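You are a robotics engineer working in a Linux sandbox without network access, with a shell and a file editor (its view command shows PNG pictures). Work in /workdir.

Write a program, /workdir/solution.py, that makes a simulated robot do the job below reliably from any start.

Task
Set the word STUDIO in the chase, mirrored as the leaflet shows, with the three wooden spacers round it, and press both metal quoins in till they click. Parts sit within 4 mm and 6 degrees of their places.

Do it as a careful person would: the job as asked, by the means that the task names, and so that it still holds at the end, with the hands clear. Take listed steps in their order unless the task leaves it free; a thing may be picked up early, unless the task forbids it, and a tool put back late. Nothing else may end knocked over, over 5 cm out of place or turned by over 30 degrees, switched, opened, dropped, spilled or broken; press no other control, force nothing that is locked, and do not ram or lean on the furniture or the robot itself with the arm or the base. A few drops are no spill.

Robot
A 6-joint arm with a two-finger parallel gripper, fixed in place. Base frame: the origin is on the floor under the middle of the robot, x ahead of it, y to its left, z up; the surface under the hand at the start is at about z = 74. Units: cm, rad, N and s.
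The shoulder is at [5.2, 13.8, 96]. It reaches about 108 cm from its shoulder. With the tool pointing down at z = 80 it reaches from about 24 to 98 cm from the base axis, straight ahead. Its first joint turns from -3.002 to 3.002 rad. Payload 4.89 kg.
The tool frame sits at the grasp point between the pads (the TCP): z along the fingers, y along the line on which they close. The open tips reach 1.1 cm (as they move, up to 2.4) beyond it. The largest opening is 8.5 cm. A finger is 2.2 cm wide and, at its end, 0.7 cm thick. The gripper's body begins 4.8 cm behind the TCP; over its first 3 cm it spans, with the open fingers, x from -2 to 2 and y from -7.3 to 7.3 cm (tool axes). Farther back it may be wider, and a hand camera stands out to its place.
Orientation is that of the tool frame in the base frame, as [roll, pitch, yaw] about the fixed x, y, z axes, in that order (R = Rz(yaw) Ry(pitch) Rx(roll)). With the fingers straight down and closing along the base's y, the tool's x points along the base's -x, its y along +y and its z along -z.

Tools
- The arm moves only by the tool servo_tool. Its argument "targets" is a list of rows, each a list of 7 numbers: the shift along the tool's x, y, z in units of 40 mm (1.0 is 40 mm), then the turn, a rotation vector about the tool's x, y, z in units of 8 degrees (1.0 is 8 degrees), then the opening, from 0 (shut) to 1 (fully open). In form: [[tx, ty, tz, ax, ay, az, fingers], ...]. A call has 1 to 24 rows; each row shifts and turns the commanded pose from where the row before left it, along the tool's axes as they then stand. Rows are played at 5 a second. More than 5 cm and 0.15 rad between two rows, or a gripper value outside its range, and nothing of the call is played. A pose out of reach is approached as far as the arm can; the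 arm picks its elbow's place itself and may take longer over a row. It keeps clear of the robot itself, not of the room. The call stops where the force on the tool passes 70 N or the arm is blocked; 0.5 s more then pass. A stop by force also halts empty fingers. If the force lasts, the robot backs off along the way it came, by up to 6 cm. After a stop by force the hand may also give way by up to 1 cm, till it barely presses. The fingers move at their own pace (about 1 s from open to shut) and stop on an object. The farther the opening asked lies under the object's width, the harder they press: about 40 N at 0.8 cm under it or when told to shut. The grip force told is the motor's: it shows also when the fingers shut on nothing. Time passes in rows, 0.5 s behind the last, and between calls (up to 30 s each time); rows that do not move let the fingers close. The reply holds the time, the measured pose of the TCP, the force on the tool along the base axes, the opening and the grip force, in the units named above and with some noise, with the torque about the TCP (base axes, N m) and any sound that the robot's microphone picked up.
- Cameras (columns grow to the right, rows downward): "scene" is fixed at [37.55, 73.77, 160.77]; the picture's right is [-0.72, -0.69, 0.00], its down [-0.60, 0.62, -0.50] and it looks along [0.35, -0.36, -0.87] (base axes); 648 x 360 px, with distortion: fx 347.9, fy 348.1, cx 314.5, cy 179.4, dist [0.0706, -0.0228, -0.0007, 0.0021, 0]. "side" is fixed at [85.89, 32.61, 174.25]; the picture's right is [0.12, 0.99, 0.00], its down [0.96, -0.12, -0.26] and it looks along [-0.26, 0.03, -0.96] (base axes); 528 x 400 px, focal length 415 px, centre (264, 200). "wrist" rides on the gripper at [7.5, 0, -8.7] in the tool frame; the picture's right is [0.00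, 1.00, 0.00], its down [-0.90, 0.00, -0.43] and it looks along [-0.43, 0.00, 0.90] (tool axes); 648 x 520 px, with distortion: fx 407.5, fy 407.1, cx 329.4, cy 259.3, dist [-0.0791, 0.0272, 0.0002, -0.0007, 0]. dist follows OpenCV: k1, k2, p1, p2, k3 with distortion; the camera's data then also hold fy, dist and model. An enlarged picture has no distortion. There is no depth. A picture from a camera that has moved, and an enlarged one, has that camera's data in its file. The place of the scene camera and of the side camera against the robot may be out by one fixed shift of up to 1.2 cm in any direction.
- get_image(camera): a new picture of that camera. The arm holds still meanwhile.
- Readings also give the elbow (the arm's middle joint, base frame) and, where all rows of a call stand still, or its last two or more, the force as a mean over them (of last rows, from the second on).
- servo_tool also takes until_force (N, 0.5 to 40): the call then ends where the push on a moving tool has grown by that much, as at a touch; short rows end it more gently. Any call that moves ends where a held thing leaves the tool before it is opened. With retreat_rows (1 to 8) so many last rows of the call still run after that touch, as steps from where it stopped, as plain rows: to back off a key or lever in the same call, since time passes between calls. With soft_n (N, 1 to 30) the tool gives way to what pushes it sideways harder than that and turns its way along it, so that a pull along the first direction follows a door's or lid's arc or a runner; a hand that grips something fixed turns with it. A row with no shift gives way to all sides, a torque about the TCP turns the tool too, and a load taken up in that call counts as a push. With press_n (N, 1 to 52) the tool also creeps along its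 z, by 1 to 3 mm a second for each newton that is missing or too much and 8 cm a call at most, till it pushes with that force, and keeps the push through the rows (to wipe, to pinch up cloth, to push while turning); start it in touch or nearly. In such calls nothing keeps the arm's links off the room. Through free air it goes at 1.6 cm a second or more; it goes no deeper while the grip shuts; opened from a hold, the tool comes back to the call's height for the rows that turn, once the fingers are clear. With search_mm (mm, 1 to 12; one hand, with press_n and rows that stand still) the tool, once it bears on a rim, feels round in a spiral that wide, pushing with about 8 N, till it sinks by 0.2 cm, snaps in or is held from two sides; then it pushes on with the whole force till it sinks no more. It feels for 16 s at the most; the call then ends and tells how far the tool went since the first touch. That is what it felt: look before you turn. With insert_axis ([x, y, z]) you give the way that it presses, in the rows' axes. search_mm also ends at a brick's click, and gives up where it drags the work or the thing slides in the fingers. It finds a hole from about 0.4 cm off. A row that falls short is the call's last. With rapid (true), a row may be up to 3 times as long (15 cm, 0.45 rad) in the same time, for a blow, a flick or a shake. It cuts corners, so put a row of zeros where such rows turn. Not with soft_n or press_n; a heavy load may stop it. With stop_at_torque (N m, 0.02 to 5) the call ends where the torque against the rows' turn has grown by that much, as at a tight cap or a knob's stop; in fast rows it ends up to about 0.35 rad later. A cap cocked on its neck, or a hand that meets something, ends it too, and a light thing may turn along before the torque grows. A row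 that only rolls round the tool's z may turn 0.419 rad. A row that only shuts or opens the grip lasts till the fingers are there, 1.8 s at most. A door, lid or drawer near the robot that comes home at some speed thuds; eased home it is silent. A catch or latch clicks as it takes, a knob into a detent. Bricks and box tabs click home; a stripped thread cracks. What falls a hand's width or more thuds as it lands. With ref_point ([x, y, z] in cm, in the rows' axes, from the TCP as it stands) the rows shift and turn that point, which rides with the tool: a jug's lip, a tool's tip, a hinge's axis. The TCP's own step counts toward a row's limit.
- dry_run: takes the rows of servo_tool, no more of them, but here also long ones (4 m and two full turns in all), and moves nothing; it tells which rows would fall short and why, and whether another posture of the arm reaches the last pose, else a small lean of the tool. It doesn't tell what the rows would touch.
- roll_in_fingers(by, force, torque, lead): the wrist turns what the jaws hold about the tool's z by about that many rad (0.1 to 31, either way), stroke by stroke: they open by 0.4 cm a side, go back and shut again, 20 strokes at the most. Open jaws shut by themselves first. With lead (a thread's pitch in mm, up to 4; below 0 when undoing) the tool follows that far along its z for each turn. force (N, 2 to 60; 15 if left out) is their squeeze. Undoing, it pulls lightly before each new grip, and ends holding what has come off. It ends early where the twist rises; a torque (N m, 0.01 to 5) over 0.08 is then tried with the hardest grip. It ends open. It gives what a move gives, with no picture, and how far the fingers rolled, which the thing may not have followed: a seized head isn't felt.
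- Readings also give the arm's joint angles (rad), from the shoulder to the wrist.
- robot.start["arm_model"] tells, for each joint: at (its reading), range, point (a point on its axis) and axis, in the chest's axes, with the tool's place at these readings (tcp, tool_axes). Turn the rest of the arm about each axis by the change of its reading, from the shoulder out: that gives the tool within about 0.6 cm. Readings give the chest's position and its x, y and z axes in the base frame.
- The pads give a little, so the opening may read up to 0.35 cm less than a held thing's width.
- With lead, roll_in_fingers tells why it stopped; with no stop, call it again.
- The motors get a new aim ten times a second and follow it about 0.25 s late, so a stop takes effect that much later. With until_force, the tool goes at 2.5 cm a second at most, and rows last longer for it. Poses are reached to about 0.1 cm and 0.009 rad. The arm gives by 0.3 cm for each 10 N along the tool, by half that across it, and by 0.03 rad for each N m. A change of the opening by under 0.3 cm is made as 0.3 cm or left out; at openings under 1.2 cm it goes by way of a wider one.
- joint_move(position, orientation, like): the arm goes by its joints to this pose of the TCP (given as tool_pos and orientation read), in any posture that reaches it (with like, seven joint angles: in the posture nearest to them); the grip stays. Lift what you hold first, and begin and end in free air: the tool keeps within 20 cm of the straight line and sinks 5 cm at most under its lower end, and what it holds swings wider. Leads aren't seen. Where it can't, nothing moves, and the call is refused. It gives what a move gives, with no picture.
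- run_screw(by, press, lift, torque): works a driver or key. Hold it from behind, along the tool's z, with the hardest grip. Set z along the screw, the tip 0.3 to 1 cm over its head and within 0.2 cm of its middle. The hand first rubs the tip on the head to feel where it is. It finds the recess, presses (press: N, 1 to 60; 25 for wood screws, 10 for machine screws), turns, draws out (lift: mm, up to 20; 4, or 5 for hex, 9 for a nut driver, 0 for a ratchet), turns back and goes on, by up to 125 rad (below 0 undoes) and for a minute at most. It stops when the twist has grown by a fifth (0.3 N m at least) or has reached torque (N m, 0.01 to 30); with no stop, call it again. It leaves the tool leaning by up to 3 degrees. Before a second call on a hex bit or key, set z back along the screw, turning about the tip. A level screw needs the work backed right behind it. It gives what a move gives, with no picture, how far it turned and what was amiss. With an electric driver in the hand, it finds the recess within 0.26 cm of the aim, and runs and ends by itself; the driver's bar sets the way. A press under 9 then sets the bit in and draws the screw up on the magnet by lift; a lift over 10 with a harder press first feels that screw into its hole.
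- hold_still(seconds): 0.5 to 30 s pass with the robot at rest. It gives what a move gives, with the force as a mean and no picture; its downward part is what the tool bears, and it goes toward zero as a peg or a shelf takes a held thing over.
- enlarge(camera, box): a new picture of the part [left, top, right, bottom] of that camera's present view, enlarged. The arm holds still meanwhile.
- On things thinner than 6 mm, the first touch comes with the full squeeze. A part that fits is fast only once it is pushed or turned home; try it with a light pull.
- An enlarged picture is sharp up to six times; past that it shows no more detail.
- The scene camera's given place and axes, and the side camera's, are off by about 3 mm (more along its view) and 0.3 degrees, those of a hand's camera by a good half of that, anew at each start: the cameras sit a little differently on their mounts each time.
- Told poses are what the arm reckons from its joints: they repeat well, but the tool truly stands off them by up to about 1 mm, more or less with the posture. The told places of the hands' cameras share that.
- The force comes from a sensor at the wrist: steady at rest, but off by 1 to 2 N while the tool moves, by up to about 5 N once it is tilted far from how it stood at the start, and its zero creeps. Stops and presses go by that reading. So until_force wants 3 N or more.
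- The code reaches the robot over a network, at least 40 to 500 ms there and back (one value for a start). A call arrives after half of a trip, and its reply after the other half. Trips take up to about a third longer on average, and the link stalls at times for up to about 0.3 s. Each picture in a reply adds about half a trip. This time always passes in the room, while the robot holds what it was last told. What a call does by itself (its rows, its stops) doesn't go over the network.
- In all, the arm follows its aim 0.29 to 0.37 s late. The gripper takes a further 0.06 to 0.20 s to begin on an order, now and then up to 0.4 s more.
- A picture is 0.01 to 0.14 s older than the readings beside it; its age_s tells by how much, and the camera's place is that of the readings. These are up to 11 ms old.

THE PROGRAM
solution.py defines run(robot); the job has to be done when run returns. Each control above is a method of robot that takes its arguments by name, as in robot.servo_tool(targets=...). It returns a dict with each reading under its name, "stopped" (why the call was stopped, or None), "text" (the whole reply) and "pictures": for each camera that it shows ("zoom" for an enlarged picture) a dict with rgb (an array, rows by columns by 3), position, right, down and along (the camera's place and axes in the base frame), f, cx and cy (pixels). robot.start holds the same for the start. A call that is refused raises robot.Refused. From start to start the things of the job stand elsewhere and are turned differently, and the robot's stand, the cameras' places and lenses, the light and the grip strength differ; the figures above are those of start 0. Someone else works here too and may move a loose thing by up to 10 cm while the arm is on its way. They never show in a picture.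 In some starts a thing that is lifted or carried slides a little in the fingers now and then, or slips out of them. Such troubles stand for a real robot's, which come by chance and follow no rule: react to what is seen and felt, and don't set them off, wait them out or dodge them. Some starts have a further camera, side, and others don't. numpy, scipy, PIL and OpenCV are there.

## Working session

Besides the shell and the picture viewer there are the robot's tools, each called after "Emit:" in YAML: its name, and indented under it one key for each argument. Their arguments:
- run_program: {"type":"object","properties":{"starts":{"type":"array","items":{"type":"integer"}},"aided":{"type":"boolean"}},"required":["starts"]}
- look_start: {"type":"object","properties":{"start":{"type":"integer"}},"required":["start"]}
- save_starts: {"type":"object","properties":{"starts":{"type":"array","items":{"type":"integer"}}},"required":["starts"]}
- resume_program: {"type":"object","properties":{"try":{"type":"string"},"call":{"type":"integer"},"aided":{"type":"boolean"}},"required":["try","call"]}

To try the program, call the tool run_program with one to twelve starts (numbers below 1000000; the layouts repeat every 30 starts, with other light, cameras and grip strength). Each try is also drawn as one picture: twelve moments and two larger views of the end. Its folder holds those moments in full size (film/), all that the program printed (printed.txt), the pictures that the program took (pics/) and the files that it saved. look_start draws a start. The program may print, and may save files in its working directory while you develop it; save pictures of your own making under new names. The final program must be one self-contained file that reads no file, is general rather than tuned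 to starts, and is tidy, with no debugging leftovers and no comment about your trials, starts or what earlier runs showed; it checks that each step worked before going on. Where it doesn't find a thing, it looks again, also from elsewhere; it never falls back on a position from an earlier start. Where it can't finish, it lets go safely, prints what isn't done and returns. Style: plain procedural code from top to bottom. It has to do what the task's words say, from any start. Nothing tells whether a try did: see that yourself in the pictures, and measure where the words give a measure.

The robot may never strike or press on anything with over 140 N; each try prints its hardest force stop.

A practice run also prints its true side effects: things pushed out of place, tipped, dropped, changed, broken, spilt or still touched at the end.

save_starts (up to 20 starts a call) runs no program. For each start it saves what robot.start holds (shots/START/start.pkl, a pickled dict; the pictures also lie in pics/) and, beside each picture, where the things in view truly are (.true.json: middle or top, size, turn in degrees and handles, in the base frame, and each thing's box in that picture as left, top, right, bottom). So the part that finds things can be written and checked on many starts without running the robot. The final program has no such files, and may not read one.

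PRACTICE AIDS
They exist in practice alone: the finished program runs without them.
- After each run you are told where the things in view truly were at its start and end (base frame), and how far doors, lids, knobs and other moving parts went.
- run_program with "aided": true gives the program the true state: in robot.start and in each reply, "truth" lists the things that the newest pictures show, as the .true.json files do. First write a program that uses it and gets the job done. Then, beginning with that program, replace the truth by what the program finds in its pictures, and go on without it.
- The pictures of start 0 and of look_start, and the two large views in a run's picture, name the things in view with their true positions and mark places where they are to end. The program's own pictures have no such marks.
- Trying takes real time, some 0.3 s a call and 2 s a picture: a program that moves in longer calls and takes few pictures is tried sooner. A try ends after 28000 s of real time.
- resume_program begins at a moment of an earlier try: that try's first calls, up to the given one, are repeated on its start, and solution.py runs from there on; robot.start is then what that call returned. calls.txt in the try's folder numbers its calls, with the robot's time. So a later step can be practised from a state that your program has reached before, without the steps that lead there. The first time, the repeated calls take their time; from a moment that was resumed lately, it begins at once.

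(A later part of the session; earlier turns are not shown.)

Emit:
run_program:
  starts: [1,2,4,5,7,10,13,16,19,23,25,27]
  aided: true

```text
start 1: the program ran to its end; ended at 112 s after 55 calls; force stops 0; side effects: none; picture: runs/010_start1/film.png
truly, at the start (base frame, cm): wide furniture bar middle [78.5, 22.5, 74.9], turned 99.0 degrees; narrow furniture bar middle [48.0, 7.8, 74.9], turned 68.0 degrees; short furniture block middle [60.6, 38.2, 74.9], turned 95.0 degrees; letter o block middle [55.0, -19.0, 75.2], turned -37.0 degrees; letter i block middle [68.3, -1.7, 75.2], turned -172.0 degrees; letter d block middle [83.5, 1.8, 75.2], turned -158.0 degrees; letter u block middle [47.2, 48.2, 75.2], turned -101.0 degrees; letter t block middle [71.0, 49.0, 75.2], turned 98.0 degrees; letter s block middle [54.6, 44.4, 75.2], turned -70.0 degrees; short spring quoin middle [57.5, -6.7, 74.8], turned -123.0 degrees; long spring quoin middle [74.9, -19.4, 74.8], turned 29.0 degrees; letter l block middle [53.5, -12.5, 75.2], turned -92.0 degrees
truly, at the end (base frame, cm): wide furniture bar middle [78.5, 22.5, 74.9], turned 99.0 degrees; narrow furniture bar middle [48.0, 7.8, 74.9], turned 68.0 degrees; short furniture block middle [60.6, 38.2, 74.9], turned 95.0 degrees; letter o block middle [55.0, -19.0, 75.2], turned -37.0 degrees; letter i block middle [68.3, -1.7, 75.2], turned -172.0 degrees; letter d block middle [83.5, 1.8, 75.2], turned -158.0 degrees; letter u block middle [47.2, 48.2, 75.2], turned -101.0 degrees; letter t block middle [71.0, 49.0, 75.2], turned 98.0 degrees; letter s block middle [54.6, 44.4, 75.2], turned -70.0 degrees; short spring quoin middle [57.5, -6.7, 74.8], turned -123.0 degrees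; long spring quoin middle [74.9, -19.4, 74.8], turned 29.0 degrees; letter n block middle [63.0, 50.0, 75.2], turned -88.0 degrees; leaflet middle [95.1, 28.0, 87.3], turned -93.0 degrees
[62.99245316 20.07332573 74.92626408]
[62.91 20.03 74.76] -90.0 [ 0.05 -0.23  0.1 ]

start 2: the program ran to its end; ended at 141 s after 57 calls; force stops 0; side effects: none; picture: runs/010_start2/film.png
truly, at the start (base frame, cm): wide furniture bar middle [83.7, 33.3, 74.9], turned -79.0 degrees; narrow furniture bar middle [52.3, 34.0, 74.9], turned 92.0 degrees; short furniture block middle [53.9, 66.1, 74.9], turned -100.0 degrees; letter o block middle [61.3, 11.1, 75.2], turned -110.0 degrees; letter i block middle [83.1, 14.1, 75.2], turned 41.0 degrees; letter d block middle [59.9, -9.8, 75.2], turned 157.0 degrees; letter u block middle [60.5, 61.2, 75.2], turned -174.0 degrees; letter t block middle [50.7, 55.8, 75.2], turned -69.0 degrees; letter s block middle [86.5, 65.2, 75.2], turned 61.0 degrees; short spring quoin middle [85.5, -6.3, 74.8], turned 102.0 degrees; long spring quoin middle [84.5, 4.5, 74.8], turned -1.0 degrees
truly, at the end (base frame, cm): wide furniture bar middle [83.7, 33.3, 74.9], turned -79.0 degrees; narrow furniture bar middle [52.3, 34.0, 74.9], turned 92.0 degrees; short furniture block middle [53.9, 66.1, 74.9], turned -100.0 degrees; letter o block middle [61.3, 11.1, 75.2], turned -110.0 degrees; letter i block middle [83.1, 14.1, 75.2], turned 41.0 degrees; letter d block middle [59.9, -9.8, 75.2], turned 157.0 degrees; letter u block middle [60.5, 61.2, 75.2], turned -174.0 degrees; letter t block middle [50.7, 55.8, 75.2], turned -69.0 degrees; letter s block middle [86.5, 65.2, 75.2], turned 61.0 degrees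; short spring quoin middle [85.5, -6.3, 74.8], turned 102.0 degrees; long spring quoin middle [84.5, 4.5, 74.8], turned -1.0 degrees; letter n block middle [68.0, 65.0, 75.2], turned -88.0 degrees
[68.20376896 35.04061065 75.0956777 ]
[68.07 35.05 74.86] -89.85 [ 0.06 -0.19  0.12]

start 4: the program ran to its end; ended at 122 s after 54 calls; force stops 0; side effects: none; picture: runs/010_start4/film.png
truly, at the start (base frame, cm): wide furniture bar middle [85.9, 33.8, 74.9], turned -91.0 degrees; narrow furniture bar middle [51.0, 33.9, 74.9], turned -90.0 degrees; short furniture block middle [80.1, 44.9, 74.9], turned 52.0 degrees; letter o block middle [69.6, 8.5, 75.2], turned 95.0 degrees; letter i block middle [70.1, -9.2, 75.2], turned -172.0 degrees; letter d block middle [50.5, 12.7, 75.2], turned 157.0 degrees; letter u block middle [82.1, 60.4, 75.2], turned 14.0 degrees; letter t block middle [60.8, 49.5, 75.2], turned -29.0 degrees; letter s block middle [74.3, 54.6, 75.2], turned 170.0 degrees; short spring quoin middle [53.5, 2.6, 74.8], turned -113.0 degrees; long spring quoin middle [81.9, 9.1, 74.8], turned -118.0 degrees
truly, at the end (base frame, cm): wide furniture bar middle [85.9, 33.8, 74.9], turned -91.0 degrees; narrow furniture bar middle [51.0, 33.9, 74.9], turned -90.0 degrees; short furniture block middle [80.1, 44.9, 74.9], turned 52.0 degrees; letter o block middle [69.6, 8.5, 75.2], turned 95.0 degrees; letter i block middle [70.1, -9.2, 75.2], turned -172.0 degrees; letter d block middle [50.5, 12.7, 75.2], turned 157.0 degrees; letter u block middle [82.1, 60.4, 75.2], turned 14.0 degrees; letter t block middle [60.8, 49.5, 75.2], turned -29.0 degrees; letter s block middle [74.3, 54.6, 75.2], turned 170.0 degrees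; short spring quoin middle [53.5, 2.6, 74.8], turned -113.0 degrees; long spring quoin middle [81.9, 9.1, 74.8], turned -118.0 degrees; letter n block middle [68.0, 60.0, 75.2], turned -88.0 degrees; leaflet middle [102.1, 37.8, 87.3], turned -89.0 degrees
[68.21872179 29.92079088 74.59516559]
[68.05 30.02 74.86] -90.17 [ 0.14  0.05 -0.34]

start 5: the program ran to its end; ended at 96 s after 51 calls; force stops 0; side effects: none; picture: runs/010_start5/film.png
truly, at the start (base frame, cm): wide furniture bar middle [82.5, 22.3, 74.9], turned 77.0 degrees; narrow furniture bar middle [59.7, 13.0, 74.9], turned -4.0 degrees; short furniture block middle [57.9, 60.0, 74.9], turned 132.0 degrees; letter o block middle [71.1, 4.6, 75.2], turned -9.0 degrees; letter i block middle [64.1, 3.2, 75.2], turned -1.0 degrees; letter d block middle [82.6, 2.5, 75.2], turned -114.0 degrees; letter u block middle [77.0, 52.2, 75.2], turned -56.0 degrees; letter t block middle [62.8, 52.4, 75.2], turned -10.0 degrees; letter s block middle [51.3, 37.9, 75.2], turned 63.0 degrees; short spring quoin middle [88.5, -4.3, 74.8], turned -18.0 degrees; long spring quoin middle [69.5, -3.0, 74.8], turned -7.0 degrees
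truly, at the end (base frame, cm): wide furniture bar middle [82.5, 22.3, 74.9], turned 77.0 degrees; narrow furniture bar middle [59.7, 13.0, 74.9], turned -4.0 degrees; short furniture block middle [57.9, 60.0, 74.9], turned 132.0 degrees; letter o block middle [71.1, 4.6, 75.2], turned -9.0 degrees; letter i block middle [64.1, 3.2, 75.2], turned -1.0 degrees; letter d block middle [82.6, 2.5, 75.2], turned -114.0 degrees; letter u block middle [77.0, 52.2, 75.2], turned -56.0 degrees; letter t block middle [62.8, 52.4, 75.2], turned -10.0 degrees; letter s block middle [51.3, 37.9, 75.2], turned 63.0 degrees; short spring quoin middle [88.5, -4.3, 74.8], turned -18.0 degrees; long spring quoin middle [69.5, -3.0, 74.8], turned -7.0 degrees; letter n block middle [68.0, 60.0, 75.2], turned -88.0 degrees
[68.05443406 30.14998887 75.00301627]
[68.   30.03 74.82] -90.05 [-0.05 -0.19  0.07]

start 7: the program ran to its end; ended at 112 s after 54 calls; force stops 0; side effects: none; picture: runs/010_start7/film.png
truly, at the start (base frame, cm): wide furniture bar middle [90.3, 21.7, 74.9], turned -106.0 degrees; narrow furniture bar middle [57.7, 23.6, 74.9], turned 88.0 degrees; short furniture block middle [58.4, 40.1, 74.9], turned 156.0 degrees; letter o block middle [75.9, -4.0, 75.2], turned -85.0 degrees; letter i block middle [102.6, -1.2, 75.2], turned 83.0 degrees; letter d block middle [78.9, 6.7, 75.2], turned 121.0 degrees; letter u block middle [63.5, 55.5, 75.2], turned 117.0 degrees; letter t block middle [66.7, 68.5, 75.2], turned -21.0 degrees; letter s block middle [56.1, 49.6, 75.2], turned -153.0 degrees; short spring quoin middle [58.5, 9.1, 74.8], turned 36.0 degrees; long spring quoin middle [91.8, 1.2, 74.8], turned 111.0 degrees
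truly, at the end (base frame, cm): wide furniture bar middle [90.3, 21.7, 74.9], turned -106.0 degrees; narrow furniture bar middle [57.7, 23.6, 74.9], turned 88.0 degrees; short furniture block middle [58.4, 40.1, 74.9], turned 156.0 degrees; letter o block middle [75.9, -4.0, 75.2], turned -85.0 degrees; letter i block middle [102.6, -1.2, 75.2], turned 83.0 degrees; letter d block middle [78.9, 6.7, 75.2], turned 121.0 degrees; letter u block middle [63.5, 55.5, 75.2], turned 117.0 degrees; letter t block middle [66.7, 68.5, 75.2], turned -21.0 degrees; letter s block middle [56.1, 49.6, 75.2], turned -153.0 degrees; short spring quoin middle [58.5, 9.1, 74.8], turned 36.0 degrees; long spring quoin middle [91.8, 1.2, 74.8], turned 111.0 degrees; letter n block middle [73.0, 60.0, 75.2], turned -88.0 degrees
[73.0263502  29.6478826  75.19902649]
[73.   29.89 74.82] -89.93 [0.26 0.04 0.33]

start 10: the program ran to its end; ended at 136 s after 59 calls; force stops 0; side effects: none; picture: runs/010_start10/film.png
truly, at the start (base frame, cm): wide furniture bar middle [67.6, 41.8, 74.9], turned -90.0 degrees; narrow furniture bar middle [42.1, 25.2, 74.9], turned 95.0 degrees; short furniture block middle [57.9, 57.8, 74.9], turned -100.0 degrees; letter o block middle [62.9, 9.5, 75.2], turned -86.0 degrees; letter i block middle [55.1, 8.5, 75.2], turned -8.0 degrees; letter d block middle [72.1, -0.9, 75.2], turned -9.0 degrees; letter u block middle [66.0, 63.7, 75.2], turned 76.0 degrees; letter t block middle [43.2, 46.9, 75.2], turned 173.0 degrees; letter s block middle [45.7, 58.3, 75.2], turned -110.0 degrees; short spring quoin middle [75.1, 34.3, 74.8], turned -97.0 degrees; long spring quoin middle [41.6, 4.2, 74.8], turned -47.0 degrees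; letter l block middle [48.5, 2.5, 75.2], turned -92.0 degrees
truly, at the end (base frame, cm): wide furniture bar middle [67.6, 41.8, 74.9], turned -90.0 degrees; narrow furniture bar middle [42.1, 25.2, 74.9], turned 95.0 degrees; short furniture block middle [57.9, 57.8, 74.9], turned -100.0 degrees; letter o block middle [62.9, 9.5, 75.2], turned -86.0 degrees; letter i block middle [55.1, 8.5, 75.2], turned -8.0 degrees; letter d block middle [72.1, -0.9, 75.2], turned -9.0 degrees; letter u block middle [66.0, 63.7, 75.2], turned 76.0 degrees; letter t block middle [43.2, 46.9, 75.2], turned 173.0 degrees; letter s block middle [45.7, 58.3, 75.2], turned -110.0 degrees; short spring quoin middle [75.1, 34.3, 74.8], turned -97.0 degrees; long spring quoin middle [41.6, 4.2, 74.8], turned -47.0 degrees; letter n block middle [58.0, 65.0, 75.2], turned -88.0 degrees; leaflet middle [93.1, 32.3, 87.3], turned -88.0 degrees
[57.96977254 34.94220594 74.71785605]
[57.95 35.06 74.83] -89.86 [ 0.14 -0.01 -0.15]

start 13: the program ran to its end; ended at 137 s after 56 calls; force stops 0; side effects: none; picture: runs/010_start13/film.png
truly, at the start (base frame, cm): wide furniture bar middle [75.5, 30.4, 74.9], turned -71.0 degrees; narrow furniture bar middle [55.3, 53.9, 74.9], turned -154.0 degrees; short furniture block middle [79.3, 51.4, 74.9], turned -16.0 degrees; letter o block middle [50.0, 12.4, 75.2], turned 61.0 degrees; letter i block middle [77.5, -3.4, 75.2], turned 59.0 degrees; letter d block middle [73.1, 7.2, 75.2], turned -143.0 degrees; letter u block middle [49.1, 30.4, 75.2], turned -22.0 degrees; letter t block middle [61.6, 75.5, 75.2], turned -48.0 degrees; letter s block middle [53.9, 75.6, 75.2], turned 57.0 degrees; short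 spring quoin middle [74.5, 14.9, 74.8], turned -38.0 degrees; long spring quoin middle [65.6, 2.5, 74.8], turned -70.0 degrees; letter l block middle [53.5, 2.5, 75.2], turned -92.0 degrees
truly, at the end (base frame, cm): wide furniture bar middle [75.5, 30.4, 74.9], turned -71.0 degrees; narrow furniture bar middle [55.3, 53.9, 74.9], turned -154.0 degrees; short furniture block middle [79.3, 51.4, 74.9], turned -16.0 degrees; letter o block middle [50.0, 12.4, 75.2], turned 61.0 degrees; letter i block middle [77.5, -3.4, 75.2], turned 59.0 degrees; letter d block middle [73.1, 7.2, 75.2], turned -143.0 degrees; letter u block middle [49.1, 30.4, 75.2], turned -22.0 degrees; letter t block middle [61.6, 75.5, 75.2], turned -48.0 degrees; letter s block middle [53.9, 75.6, 75.2], turned 57.0 degrees; short spring quoin middle [74.5, 14.9, 74.8], turned -38.0 degrees; long spring quoin middle [65.6, 2.5, 74.8], turned -70.0 degrees; letter n block middle [63.0, 65.0, 75.2], turned -88.0 degrees
[62.94235922 34.8704621  74.74448966]
[63.02 34.99 74.9 ] -89.64 [ 0.02  0.17 -0.14]

start 16: the program ran to its end; ended at 119 s after 52 calls; force stops 0; side effects: none; picture: runs/010_start16/film.png
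truly, at the start (base frame, cm): wide furniture bar middle [77.9, 10.0, 74.9], turned -112.0 degrees; narrow furniture bar middle [48.7, 18.6, 74.9], turned 79.0 degrees; short furniture block middle [79.7, 39.0, 74.9], turned 161.0 degrees; letter o block middle [60.9, -11.0, 75.2], turned -8.0 degrees; letter i block middle [49.3, 0.7, 75.2], turned -174.0 degrees; letter d block middle [57.3, -19.7, 75.2], turned -141.0 degrees; letter u block middle [56.9, 38.7, 75.2], turned -123.0 degrees; letter t block middle [70.9, 53.7, 75.2], turned -66.0 degrees; letter s block middle [61.9, 56.6, 75.2], turned -46.0 degrees; short spring quoin middle [54.7, -2.3, 74.8], turned -43.0 degrees; long spring quoin middle [86.6, -8.6, 74.8], turned -66.0 degrees
truly, at the end (base frame, cm): wide furniture bar middle [77.9, 10.0, 74.9], turned -112.0 degrees; narrow furniture bar middle [48.7, 18.6, 74.9], turned 79.0 degrees; short furniture block middle [79.7, 39.0, 74.9], turned 161.0 degrees; letter o block middle [60.9, -11.0, 75.2], turned -8.0 degrees; letter i block middle [49.3, 0.7, 75.2], turned -174.0 degrees; letter d block middle [57.3, -19.7, 75.2], turned -141.0 degrees; letter u block middle [56.9, 38.7, 75.2], turned -123.0 degrees; letter t block middle [70.9, 53.7, 75.2], turned -66.0 degrees; letter s block middle [61.9, 56.6, 75.2], turned -46.0 degrees; short spring quoin middle [54.7, -2.3, 74.8], turned -43.0 degrees; long spring quoin middle [86.6, -8.6, 74.8], turned -66.0 degrees; letter n block middle [63.0, 50.0, 75.2], turned -88.0 degrees
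[63.30618731 19.84309415 74.86158257]
[62.98 20.01 74.83] -89.92 [ 0.27 -0.18 -0.1 ]

start 19: the program ran to its end; ended at 111 s after 55 calls; force stops 0; side effects: none; picture: runs/010_start19/film.png
truly, at the start (base frame, cm): wide furniture bar middle [83.7, 22.0, 74.9], turned 79.0 degrees; narrow furniture bar middle [54.6, 26.5, 74.9], turned -98.0 degrees; short furniture block middle [76.3, 47.9, 74.9], turned 59.0 degrees; letter o block middle [72.6, -1.9, 75.2], turned 133.0 degrees; letter i block middle [62.1, -22.7, 75.2], turned -116.0 degrees; letter d block middle [101.4, -0.6, 75.2], turned -125.0 degrees; letter u block middle [51.5, 51.6, 75.2], turned -36.0 degrees; letter t block middle [63.3, 43.5, 75.2], turned 159.0 degrees; letter s block middle [69.2, 59.8, 75.2], turned 168.0 degrees; short spring quoin middle [62.9, -8.0, 74.8], turned -92.0 degrees; long spring quoin middle [56.0, -3.2, 74.8], turned -20.0 degrees
truly, at the end (base frame, cm): wide furniture bar middle [83.7, 22.0, 74.9], turned 79.0 degrees; narrow furniture bar middle [54.6, 26.5, 74.9], turned -98.0 degrees; short furniture block middle [76.3, 47.9, 74.9], turned 59.0 degrees; letter o block middle [72.6, -1.9, 75.2], turned 133.0 degrees; letter i block middle [62.1, -22.7, 75.2], turned -116.0 degrees; letter d block middle [101.4, -0.6, 75.2], turned -125.0 degrees; letter u block middle [51.5, 51.6, 75.2], turned -36.0 degrees; letter t block middle [63.3, 43.5, 75.2], turned 159.0 degrees; letter s block middle [69.2, 59.8, 75.2], turned 168.0 degrees; short spring quoin middle [62.9, -8.0, 74.8], turned -92.0 degrees; long spring quoin middle [56.0, -3.2, 74.8], turned -20.0 degrees; letter n block middle [68.0, 50.0, 75.2], turned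 -88.0 degrees; leaflet middle [101.1, 28.8, 87.3], turned -89.0 degrees
[67.97474318 19.71570297 74.41497142]
[67.94 19.99 74.75] -90.08 [ 0.17  0.05 -0.37]

start 23: the program ran to its end; ended at 118 s after 55 calls; force stops 0; side effects: none; picture: runs/010_start23/film.png
truly, at the start (base frame, cm): wide furniture bar middle [54.0, 21.6, 74.9], turned -175.0 degrees; narrow furniture bar middle [58.2, 55.7, 74.9], turned -180.0 degrees; short furniture block middle [62.2, 80.3, 74.9], turned -134.0 degrees; letter o block middle [62.0, 13.0, 75.2], turned -24.0 degrees; letter i block middle [42.8, 29.1, 75.2], turned 88.0 degrees; letter d block middle [78.1, 8.8, 75.2], turned -81.0 degrees; letter u block middle [68.6, 63.1, 75.2], turned 52.0 degrees; letter t block middle [55.2, 64.1, 75.2], turned -76.0 degrees; letter s block middle [45.1, 65.4, 75.2], turned 68.0 degrees; short spring quoin middle [64.7, 5.6, 74.8], turned -136.0 degrees; long spring quoin middle [49.6, -1.0, 74.8], turned 143.0 degrees
truly, at the end (base frame, cm): wide furniture bar middle [54.0, 21.6, 74.9], turned -175.0 degrees; narrow furniture bar middle [58.2, 55.7, 74.9], turned -180.0 degrees; short furniture block middle [62.2, 80.3, 74.9], turned -134.0 degrees; letter o block middle [62.0, 13.0, 75.2], turned -24.0 degrees; letter i block middle [42.8, 29.1, 75.2], turned 88.0 degrees; letter d block middle [78.1, 8.8, 75.2], turned -81.0 degrees; letter u block middle [68.6, 63.1, 75.2], turned 52.0 degrees; letter t block middle [55.2, 64.1, 75.2], turned -76.0 degrees; letter s block middle [45.1, 65.4, 75.2], turned 68.0 degrees; short spring quoin middle [64.7, 5.6, 74.8], turned -136.0 degrees; long spring quoin middle [49.6, -1.0, 74.8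], turned 143.0 degrees; letter n block middle [58.0, 70.0, 75.2], turned -88.0 degrees
[57.87099195 39.88087167 75.18039903]
[57.96 39.98 74.84] -89.81 [-0.04 -0.09  0.31]

start 25: the program ran to its end; ended at 100 s after 51 calls; force stops 0; side effects: none; picture: runs/010_start25/film.png
truly, at the start (base frame, cm): wide furniture bar middle [66.0, 25.4, 74.9], turned -95.0 degrees; narrow furniture bar middle [53.0, 46.9, 74.9], turned -16.0 degrees; short furniture block middle [72.0, 29.4, 74.9], turned -175.0 degrees; letter o block middle [36.2, -1.1, 75.2], turned 1.0 degrees; letter i block middle [64.1, 3.8, 75.2], turned 40.0 degrees; letter d block middle [45.0, 2.2, 75.2], turned 111.0 degrees; letter u block middle [38.1, 41.2, 75.2], turned 7.0 degrees; letter t block middle [52.0, 64.6, 75.2], turned -102.0 degrees; letter s block middle [36.3, 26.7, 75.2], turned -176.0 degrees; short spring quoin middle [73.3, -4.6, 74.8], turned -27.0 degrees; long spring quoin middle [56.7, 2.8, 74.8], turned 15.0 degrees; letter l block middle [43.5, -7.5, 75.2], turned -92.0 degrees; leaflet middle [87.5, 22.0, 87.3], turned -95.0 degrees
truly, at the end (base frame, cm): wide furniture bar middle [66.0, 25.4, 74.9], turned -95.0 degrees; narrow furniture bar middle [53.0, 46.9, 74.9], turned -16.0 degrees; short furniture block middle [72.0, 29.4, 74.9], turned -175.0 degrees; letter o block middle [36.2, -1.1, 75.2], turned 1.0 degrees; letter i block middle [64.1, 3.8, 75.2], turned 40.0 degrees; letter d block middle [45.0, 2.2, 75.2], turned 111.0 degrees; letter u block middle [38.1, 41.2, 75.2], turned 7.0 degrees; letter t block middle [52.0, 64.6, 75.2], turned -102.0 degrees; letter s block middle [36.3, 26.7, 75.2], turned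 -176.0 degrees; short spring quoin middle [73.3, -4.6, 74.8], turned -27.0 degrees; long spring quoin middle [56.7, 2.8, 74.8], turned 15.0 degrees; letter n block middle [53.0, 55.0, 75.2], turned -88.0 degrees
[52.85322224 25.00270694 74.89942092]
[53.06 25.03 74.8 ] -89.86 [0.03 0.06 0.07]

start 27: the program ran to its end; ended at 82 s after 44 calls; force stops 0; side effects: none; picture: runs/010_start27/film.png
truly, at the start (base frame, cm): wide furniture bar middle [81.9, 28.3, 74.9], turned -67.0 degrees; narrow furniture bar middle [49.3, 23.3, 74.9], turned 96.0 degrees; short furniture block middle [58.9, 62.5, 74.9], turned 22.0 degrees; letter o block middle [73.9, -3.1, 75.2], turned -32.0 degrees; letter i block middle [54.7, 24.0, 75.2], turned 5.0 degrees; letter d block middle [81.2, 7.5, 75.2], turned -150.0 degrees; letter u block middle [63.5, 52.7, 75.2], turned -96.0 degrees; letter t block middle [74.7, 70.7, 75.2], turned 130.0 degrees; letter s block middle [78.3, 53.2, 75.2], turned 7.0 degrees; short spring quoin middle [98.8, -2.9, 74.8], turned -20.0 degrees; long spring quoin middle [65.0, 0.7, 74.8], turned 73.0 degrees
truly, at the end (base frame, cm): wide furniture bar middle [81.9, 28.3, 74.9], turned -67.0 degrees; narrow furniture bar middle [49.3, 23.3, 74.9], turned 96.0 degrees; short furniture block middle [58.9, 62.5, 74.9], turned 22.0 degrees; letter o block middle [73.9, -3.1, 75.2], turned -32.0 degrees; letter i block middle [54.7, 24.0, 75.2], turned 5.0 degrees; letter d block middle [81.2, 7.5, 75.2], turned -150.0 degrees; letter u block middle [63.5, 52.7, 75.2], turned -96.0 degrees; letter t block middle [74.7, 70.7, 75.2], turned 130.0 degrees; letter s block middle [78.3, 53.2, 75.2], turned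 7.0 degrees; short spring quoin middle [98.8, -2.9, 74.8], turned -20.0 degrees; long spring quoin middle [65.0, 0.7, 74.8], turned 73.0 degrees; letter n block middle [68.0, 60.0, 75.2], turned -88.0 degrees
[68.16228564 29.74579287 74.81110619]
[68.07 30.05 74.83] -90.02 [ 0.2  -0.02 -0.08]
```

```bash
cd /workdir && ls . src dev runs | head -100 && cat src/p1_shapes.py
```

```text
.:
dev
pics
runs
shots
solution.py
src
start0
v

dev:
chase_rough.json
cv.py
edge.py
glyph_D.npy
glyph_I.npy
glyph_L.npy
glyph_N.npy
glyph_O.npy
glyph_S.npy
glyph_T.npy
glyph_U.npy
glyph_b.npy
mont.py
pr.sh
t1.py
t2.py
t3.py
t4.py
t5.py
t6.py
t7.py
t8.py
tile.py
truth.py
x_base.py
x_collect.py
x_head.py
x_mech.py

runs:
003_start8
004_start0
005_start0
006_start0
007_start0
007_start8
008_start8
009_start8
010_start1
010_start10
010_start13
010_start16
010_start19
010_start2
010_start23
010_start25
010_start27
010_start4
010_start5
010_start7

src:
p1_shapes.py
p2_arm.py
p3_cam.py
p4_chase.py
"""Lock up the word STUDIO in a printer's chase, in the order that the leaflet shows.

Lengths are in cm and poses are 4x4 matrices. The chase's frame lies on its bed, in the middle of
the opening, with x to the right and y to the top of the leaflet's view from above. A part's frame
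lies in its middle, with z up and, for a letter, y towards its head. All state is in the dict `job`.
"""
import itertools

import cv2
import numpy as np
from numpy.linalg import inv, norm
from scipy.spatial.transform import Rotation

# ---------------------------------------------------------------- the things

SIZE = {
    "wide bar": (20.6, 2.5, 1.9), "block": (2.5, 5.08, 1.9), "narrow bar": (20.6, 1.7, 1.9),
    "O": (3.6, 5.08, 2.33), "I": (1.4, 5.08, 2.33), "D": (3.4, 5.08, 2.33), "U": (3.3, 5.08, 2.33),
    "T": (3.1, 5.08, 2.33), "S": (3.1, 5.08, 2.33), "L": (2.8, 5.08, 2.33), "N": (3.5, 5.08, 2.33),
    "long quoin": (5.8, 1.7, 2.1), "short quoin": (4.4, 1.7, 2.1),
}
BARS = ("wide bar", "narrow bar")
QUOINS = ("long quoin", "short quoin")
# x, y and turn of each part in the chase, in the order of work
SEAT = {
    "wide bar": (0, 3.46, 0), "block": (-9.085, -0.33, 0),
    "O": (-6.035, -0.33, 0), "I": (-3.535, -0.33, 0), "D": (-1.135, -0.33, 0),
    "U": (2.215, -0.33, 0), "T": (5.415, -0.33, 0), "S": (8.515, -0.33, 0),
    "narrow bar": (0, -3.79, 0), "long quoin": (0, -5.575, 0), "short quoin": (11.2, -0.4, 90),
}
# outlines of the raised, mirrored faces in 0.1 mm, with the ink on the left of each line
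GLYPH = {
    "O": "0,225 -45,217 -85,194 -114,163 -136,122 -150,68 -155,0 -150,-68 -136,-122 -114,-163 -85,-194 "
         "-45,-217 0,-225 45,-217 85,-194 114,-163 136,-122 150,-68 155,0 150,68 136,122 114,163 85,194 45,217;"
         "0,157 40,145 70,112 87,62 92,0 87,-62 70,-112 40,-145 0,-157 -40,-145 -70,-112 -87,-62 -92,0 "
         "-87,62 -70,112 -40,145",
    "I": "-50,226 -50,-226 50,-226 50,226",
    "D": "10,226 -36,215 -74,192 -104,162 -125,126 -140,80 -146,0 -140,-80 -125,-126 -104,-162 -74,-192 "
         "-36,-215 10,-226 146,-226 146,226;"
         "10,156 79,156 79,-156 10,-156 -20,-146 -54,-114 -75,-60 -80,0 -75,60 -54,114 -20,146",
    "U": "-140,226 -140,-70 -135,-108 -123,-147 -101,-182 -72,-207 -36,-221 0,-225 36,-221 72,-207 101,-182 "
         "123,-147 135,-108 140,-70 140,226 75,226 75,-72 64,-113 42,-143 0,-156 -42,-143 -64,-113 -75,-72 -75,226",
    "T": "-133,226 -133,156 -33,156 -33,-226 33,-226 33,156 133,156 133,226",
    "S": "-19,225 -58,216 -88,196 -109,165 -121,118 -63,107 -52,134 -30,157 4,163 37,154 56,128 57,90 44,68 "
         "15,50 -67,22 -104,-5 -124,-42 -131,-85 -126,-140 -101,-187 -42,-221 8,-225 44,-220 84,-200 114,-163 "
         "131,-107 74,-93 58,-130 36,-150 -5,-158 -46,-149 -68,-119 -67,-75 -42,-46 49,-13 91,15 112,52 119,114 "
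         "105,168 79,201 40,221",
    "L": "54,226 54,-156 -117,-156 -117,-226 117,-226 117,226",
    "N": "-150,226 -150,-226 -63,-226 91,114 150,-215 150,226 68,226 -87,-112 -87,226",
}
RELIEF = 0.2
PLATE = (-14.3, 16.0, -9.36, 7.6, -0.8, 0.0)
WALLS = ((-12.135, -10.335, -8.24, 6.51), (-10.335, 13.865, 4.71, 6.51), (12.065, 13.865, -8.24, 4.71),
         (-10.335, 12.065, -8.24, -6.44), (-10.335, -2.935, -6.44, -4.71), (2.935, 12.065, -6.44, -4.71),
         (10.335, 12.065, -4.71, -2.635), (10.335, 12.065, 1.835, 4.71))
WALL_HEIGHT = 1.0
TABLE = 74.0
OPEN = 8.5
UP = np.array([0.0, 0.0, 1.0])


class Trouble(Exception):
    """A step did not go as planned."""


# ---------------------------------------------------------------- geometry

def pose(place=(0, 0, 0), x=0.0, y=0.0, z=0.0):
    """The pose at a place, turned by degrees about the fixed x, y and z axes."""
    T = np.eye(4)
    T[:3, :3] = Rotation.from_euler("xyz", [x, y, z], degrees=True).as_matrix()
    T[:3, 3] = place
    return T


def nudge(six):
    """The pose made of a shift and a rotation vector."""
    T = np.eye(4)
    T[:3, :3] = Rotation.from_rotvec(six[3:6]).as_matrix()
    T[:3, 3] = six[:3]
    return T


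def shifted(T, by):
    moved = T.copy()
    moved[:3, 3] += by
    return moved


def apply(T, points):
    return np.asarray(points, float) @ T[:3, :3].T + T[:3, 3]


def unit(v):
    return v / norm(v, axis=-1, keepdims=True)


def apart(A, B):
    """Distance and angle in degrees between two poses."""
    cosine = (np.trace(A[:3, :3].T @ B[:3, :3]) - 1) / 2
    return norm(A[:3, 3] - B[:3, 3]), np.degrees(np.arccos(np.clip(cosine, -1, 1)))


def box(T, span):
    """A box as its pose and half sizes, from its span (x0, x1, y0, y1, z0, z1) in the frame T."""
    ends = np.reshape(span, (3, 2)).astype(float)
    return shifted(T, T[:3, :3] @ ends.mean(1)), abs(ends[:, 1] - ends[:, 0]) / 2


def part_box(name, T):
    return T, np.array(SIZE[name]) / 2


def corners(a_box):
    return apply(a_box[0], np.array(list(itertools.product((-1, 1), repeat=3))) * a_box[1])


def gaps(boxes, others):
    """The gap between each box and each other box along their best separating axis; below 0 they overlap."""
    A, a = (np.array(v)[:, None] for v in zip(*boxes))
    B, b = (np.array(v)[None] for v in zip(*others))
    U, V = np.broadcast_arrays(A[..., :3, :3].swapaxes(-1, -2), B[..., :3, :3].swapaxes(-1, -2))
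    across = np.cross(U[:, :, :, None], V[:, :, None]).reshape(*U.shape[:2], 9, 3)
    axes = unit(np.concatenate([U, V, across + 1e-7], axis=2))
    span = abs(axes @ (A - B)[..., :3, 3:]) - abs(axes @ A[..., :3, :3]) @ a[..., None]
    return (span - abs(axes @ B[..., :3, :3]) @ b[..., None]).max(axis=(2, 3))


def hidden(boxes, eye, points):
    """Which points a box hides from the eye."""
    covered = np.zeros(len(points), bool)
    for T, half in boxes:
        start = (points - T[:3, 3]) @ T[:3, :3]
        ray = (eye - points) @ T[:3, :3] + 1e-9
        one, two = (0.01 - half - start) / ray, (half - 0.01 - start) / ray
        covered |= np.minimum(one, two).max(1).clip(0) < np.maximum(one, two).min(1).clip(None, 1)
    return covered


def loft(rings):
    """The faces of a solid made of level rectangles (x0, x1, y0, y1, z), anticlockwise from outside."""
    points = np.array([[(x0, y0, z), (x1, y0, z), (x1, y1, z), (x0, y1, z)] for x0, x1, y0, y1, z in rings], float)
    sides = [[low[i - 1], low[i], high[i], high[i - 1]] for low, high in zip(points, points[1:]) for i in range(4)]
    return np.array(sides + [points[0][::-1], points[-1]])


def bevelled(x0, x1, y0, y1, z0, z1, bevel):
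    return loft([(x0, x1, y0, y1, z0), (x0, x1, y0, y1, z1 - bevel),
                 (x0 + bevel, x1 - bevel, y0 + bevel, y1 - bevel, z1)])


def normals(faces):
    return unit(np.cross(faces[:, 1] - faces[:, 0], faces[:, 2] - faces[:, 1]))


def part_faces(name):
    x, y, z = np.array(SIZE[name]) / 2
    if name in QUOINS:
        return loft([(-x + 0.23, x - 0.23, -y + 0.23, y - 0.23, -z), (-x, x, -y, y, 0.5 - z),
                     (-x, x, -y, y, z - 0.07), (-x + 0.07, x - 0.07, -y + 0.07, y - 0.07, z)])
    if name in GLYPH:
        return bevelled(-x, x, -y, y, -z, z - RELIEF, 0.05)
    return bevelled(-x, x, -y, y, -z, z, 0.07)


def ink_loops(name):
    """The dark marks on top of a part: a letter's face or a quoin's slot."""
    x, _, z = np.array(SIZE[name]) / 2
    if name in QUOINS:
        return [np.array([(-x + 0.3, 0.06, z), (-x + 0.3, -0.06, z), (x - 0.3, -0.06, z), (x - 0.3, 0.06, z)])]
    loops = [np.array([p.split(",") for p in text.split()], float) for text in GLYPH.get(name, "").split(";") if text]
    return [np.c_[loop / 100, np.full(len(loop), z)] for loop in loops]


def edge_points(a, b, left, right, crease, spacing):
    """Points along an edge: place, direction, the normals of its two faces, and whether it shows as a crease."""
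    count = int(round(norm(b - a) / spacing))
    return [np.r_[a + (b - a) * (i + 1) / (count + 1), unit(b - a), left, right, crease] for i in range(count)]


def solid_edges(faces, crease, spacing):
    rows, met = [], {}
    for face, normal in zip(faces, normals(faces)):
        for a, b in zip(face, np.roll(face, -1, 0)):
            other = met.get((*b, *a))
            met[(*a, *b)] = normal
            if other is not None and other @ normal < 0.99:
                rows += edge_points(a, b, normal, other, crease, spacing)
    return rows


def part_edges(name):
    rows = solid_edges(FACES[name], name in QUOINS, 0.2)
    for loop in ink_loops(name) if name in GLYPH else ():
        for a, b in zip(loop, np.roll(loop, -1, 0)):
            side = unit(np.cross(b - a, UP))
            rows += edge_points(a, b, UP, side, False, 0.2)
            rows += edge_points(a - RELIEF * UP, b - RELIEF * UP, -UP, side, False, 0.2)
    return np.array(rows)


def chase_edges():
    rows = [row for row in solid_edges(bevelled(*PLATE, 0.02), True, 0.4) if row[2] > -0.1]
    for wall in WALLS:
        rows += [row for row in solid_edges(bevelled(*wall, 0, WALL_HEIGHT, 0.09), True, 0.4) if row[2] > 0.8]
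    return np.array(rows)


def twins(name):
    """The turns after which a part looks and fits the same."""
    if name in ("O", "I") + QUOINS:
        return [pose(), pose(z=180)]
    return [pose()] if name in GLYPH else [pose(), pose(z=180), pose(x=180), pose(y=180)]


FACES = {name: part_faces(name) for name in SIZE}
INK = {name: ink_loops(name) for name in SIZE}
EDGES = {name: part_edges(name) for name in SIZE}
CHASE_EDGES = chase_edges()
```

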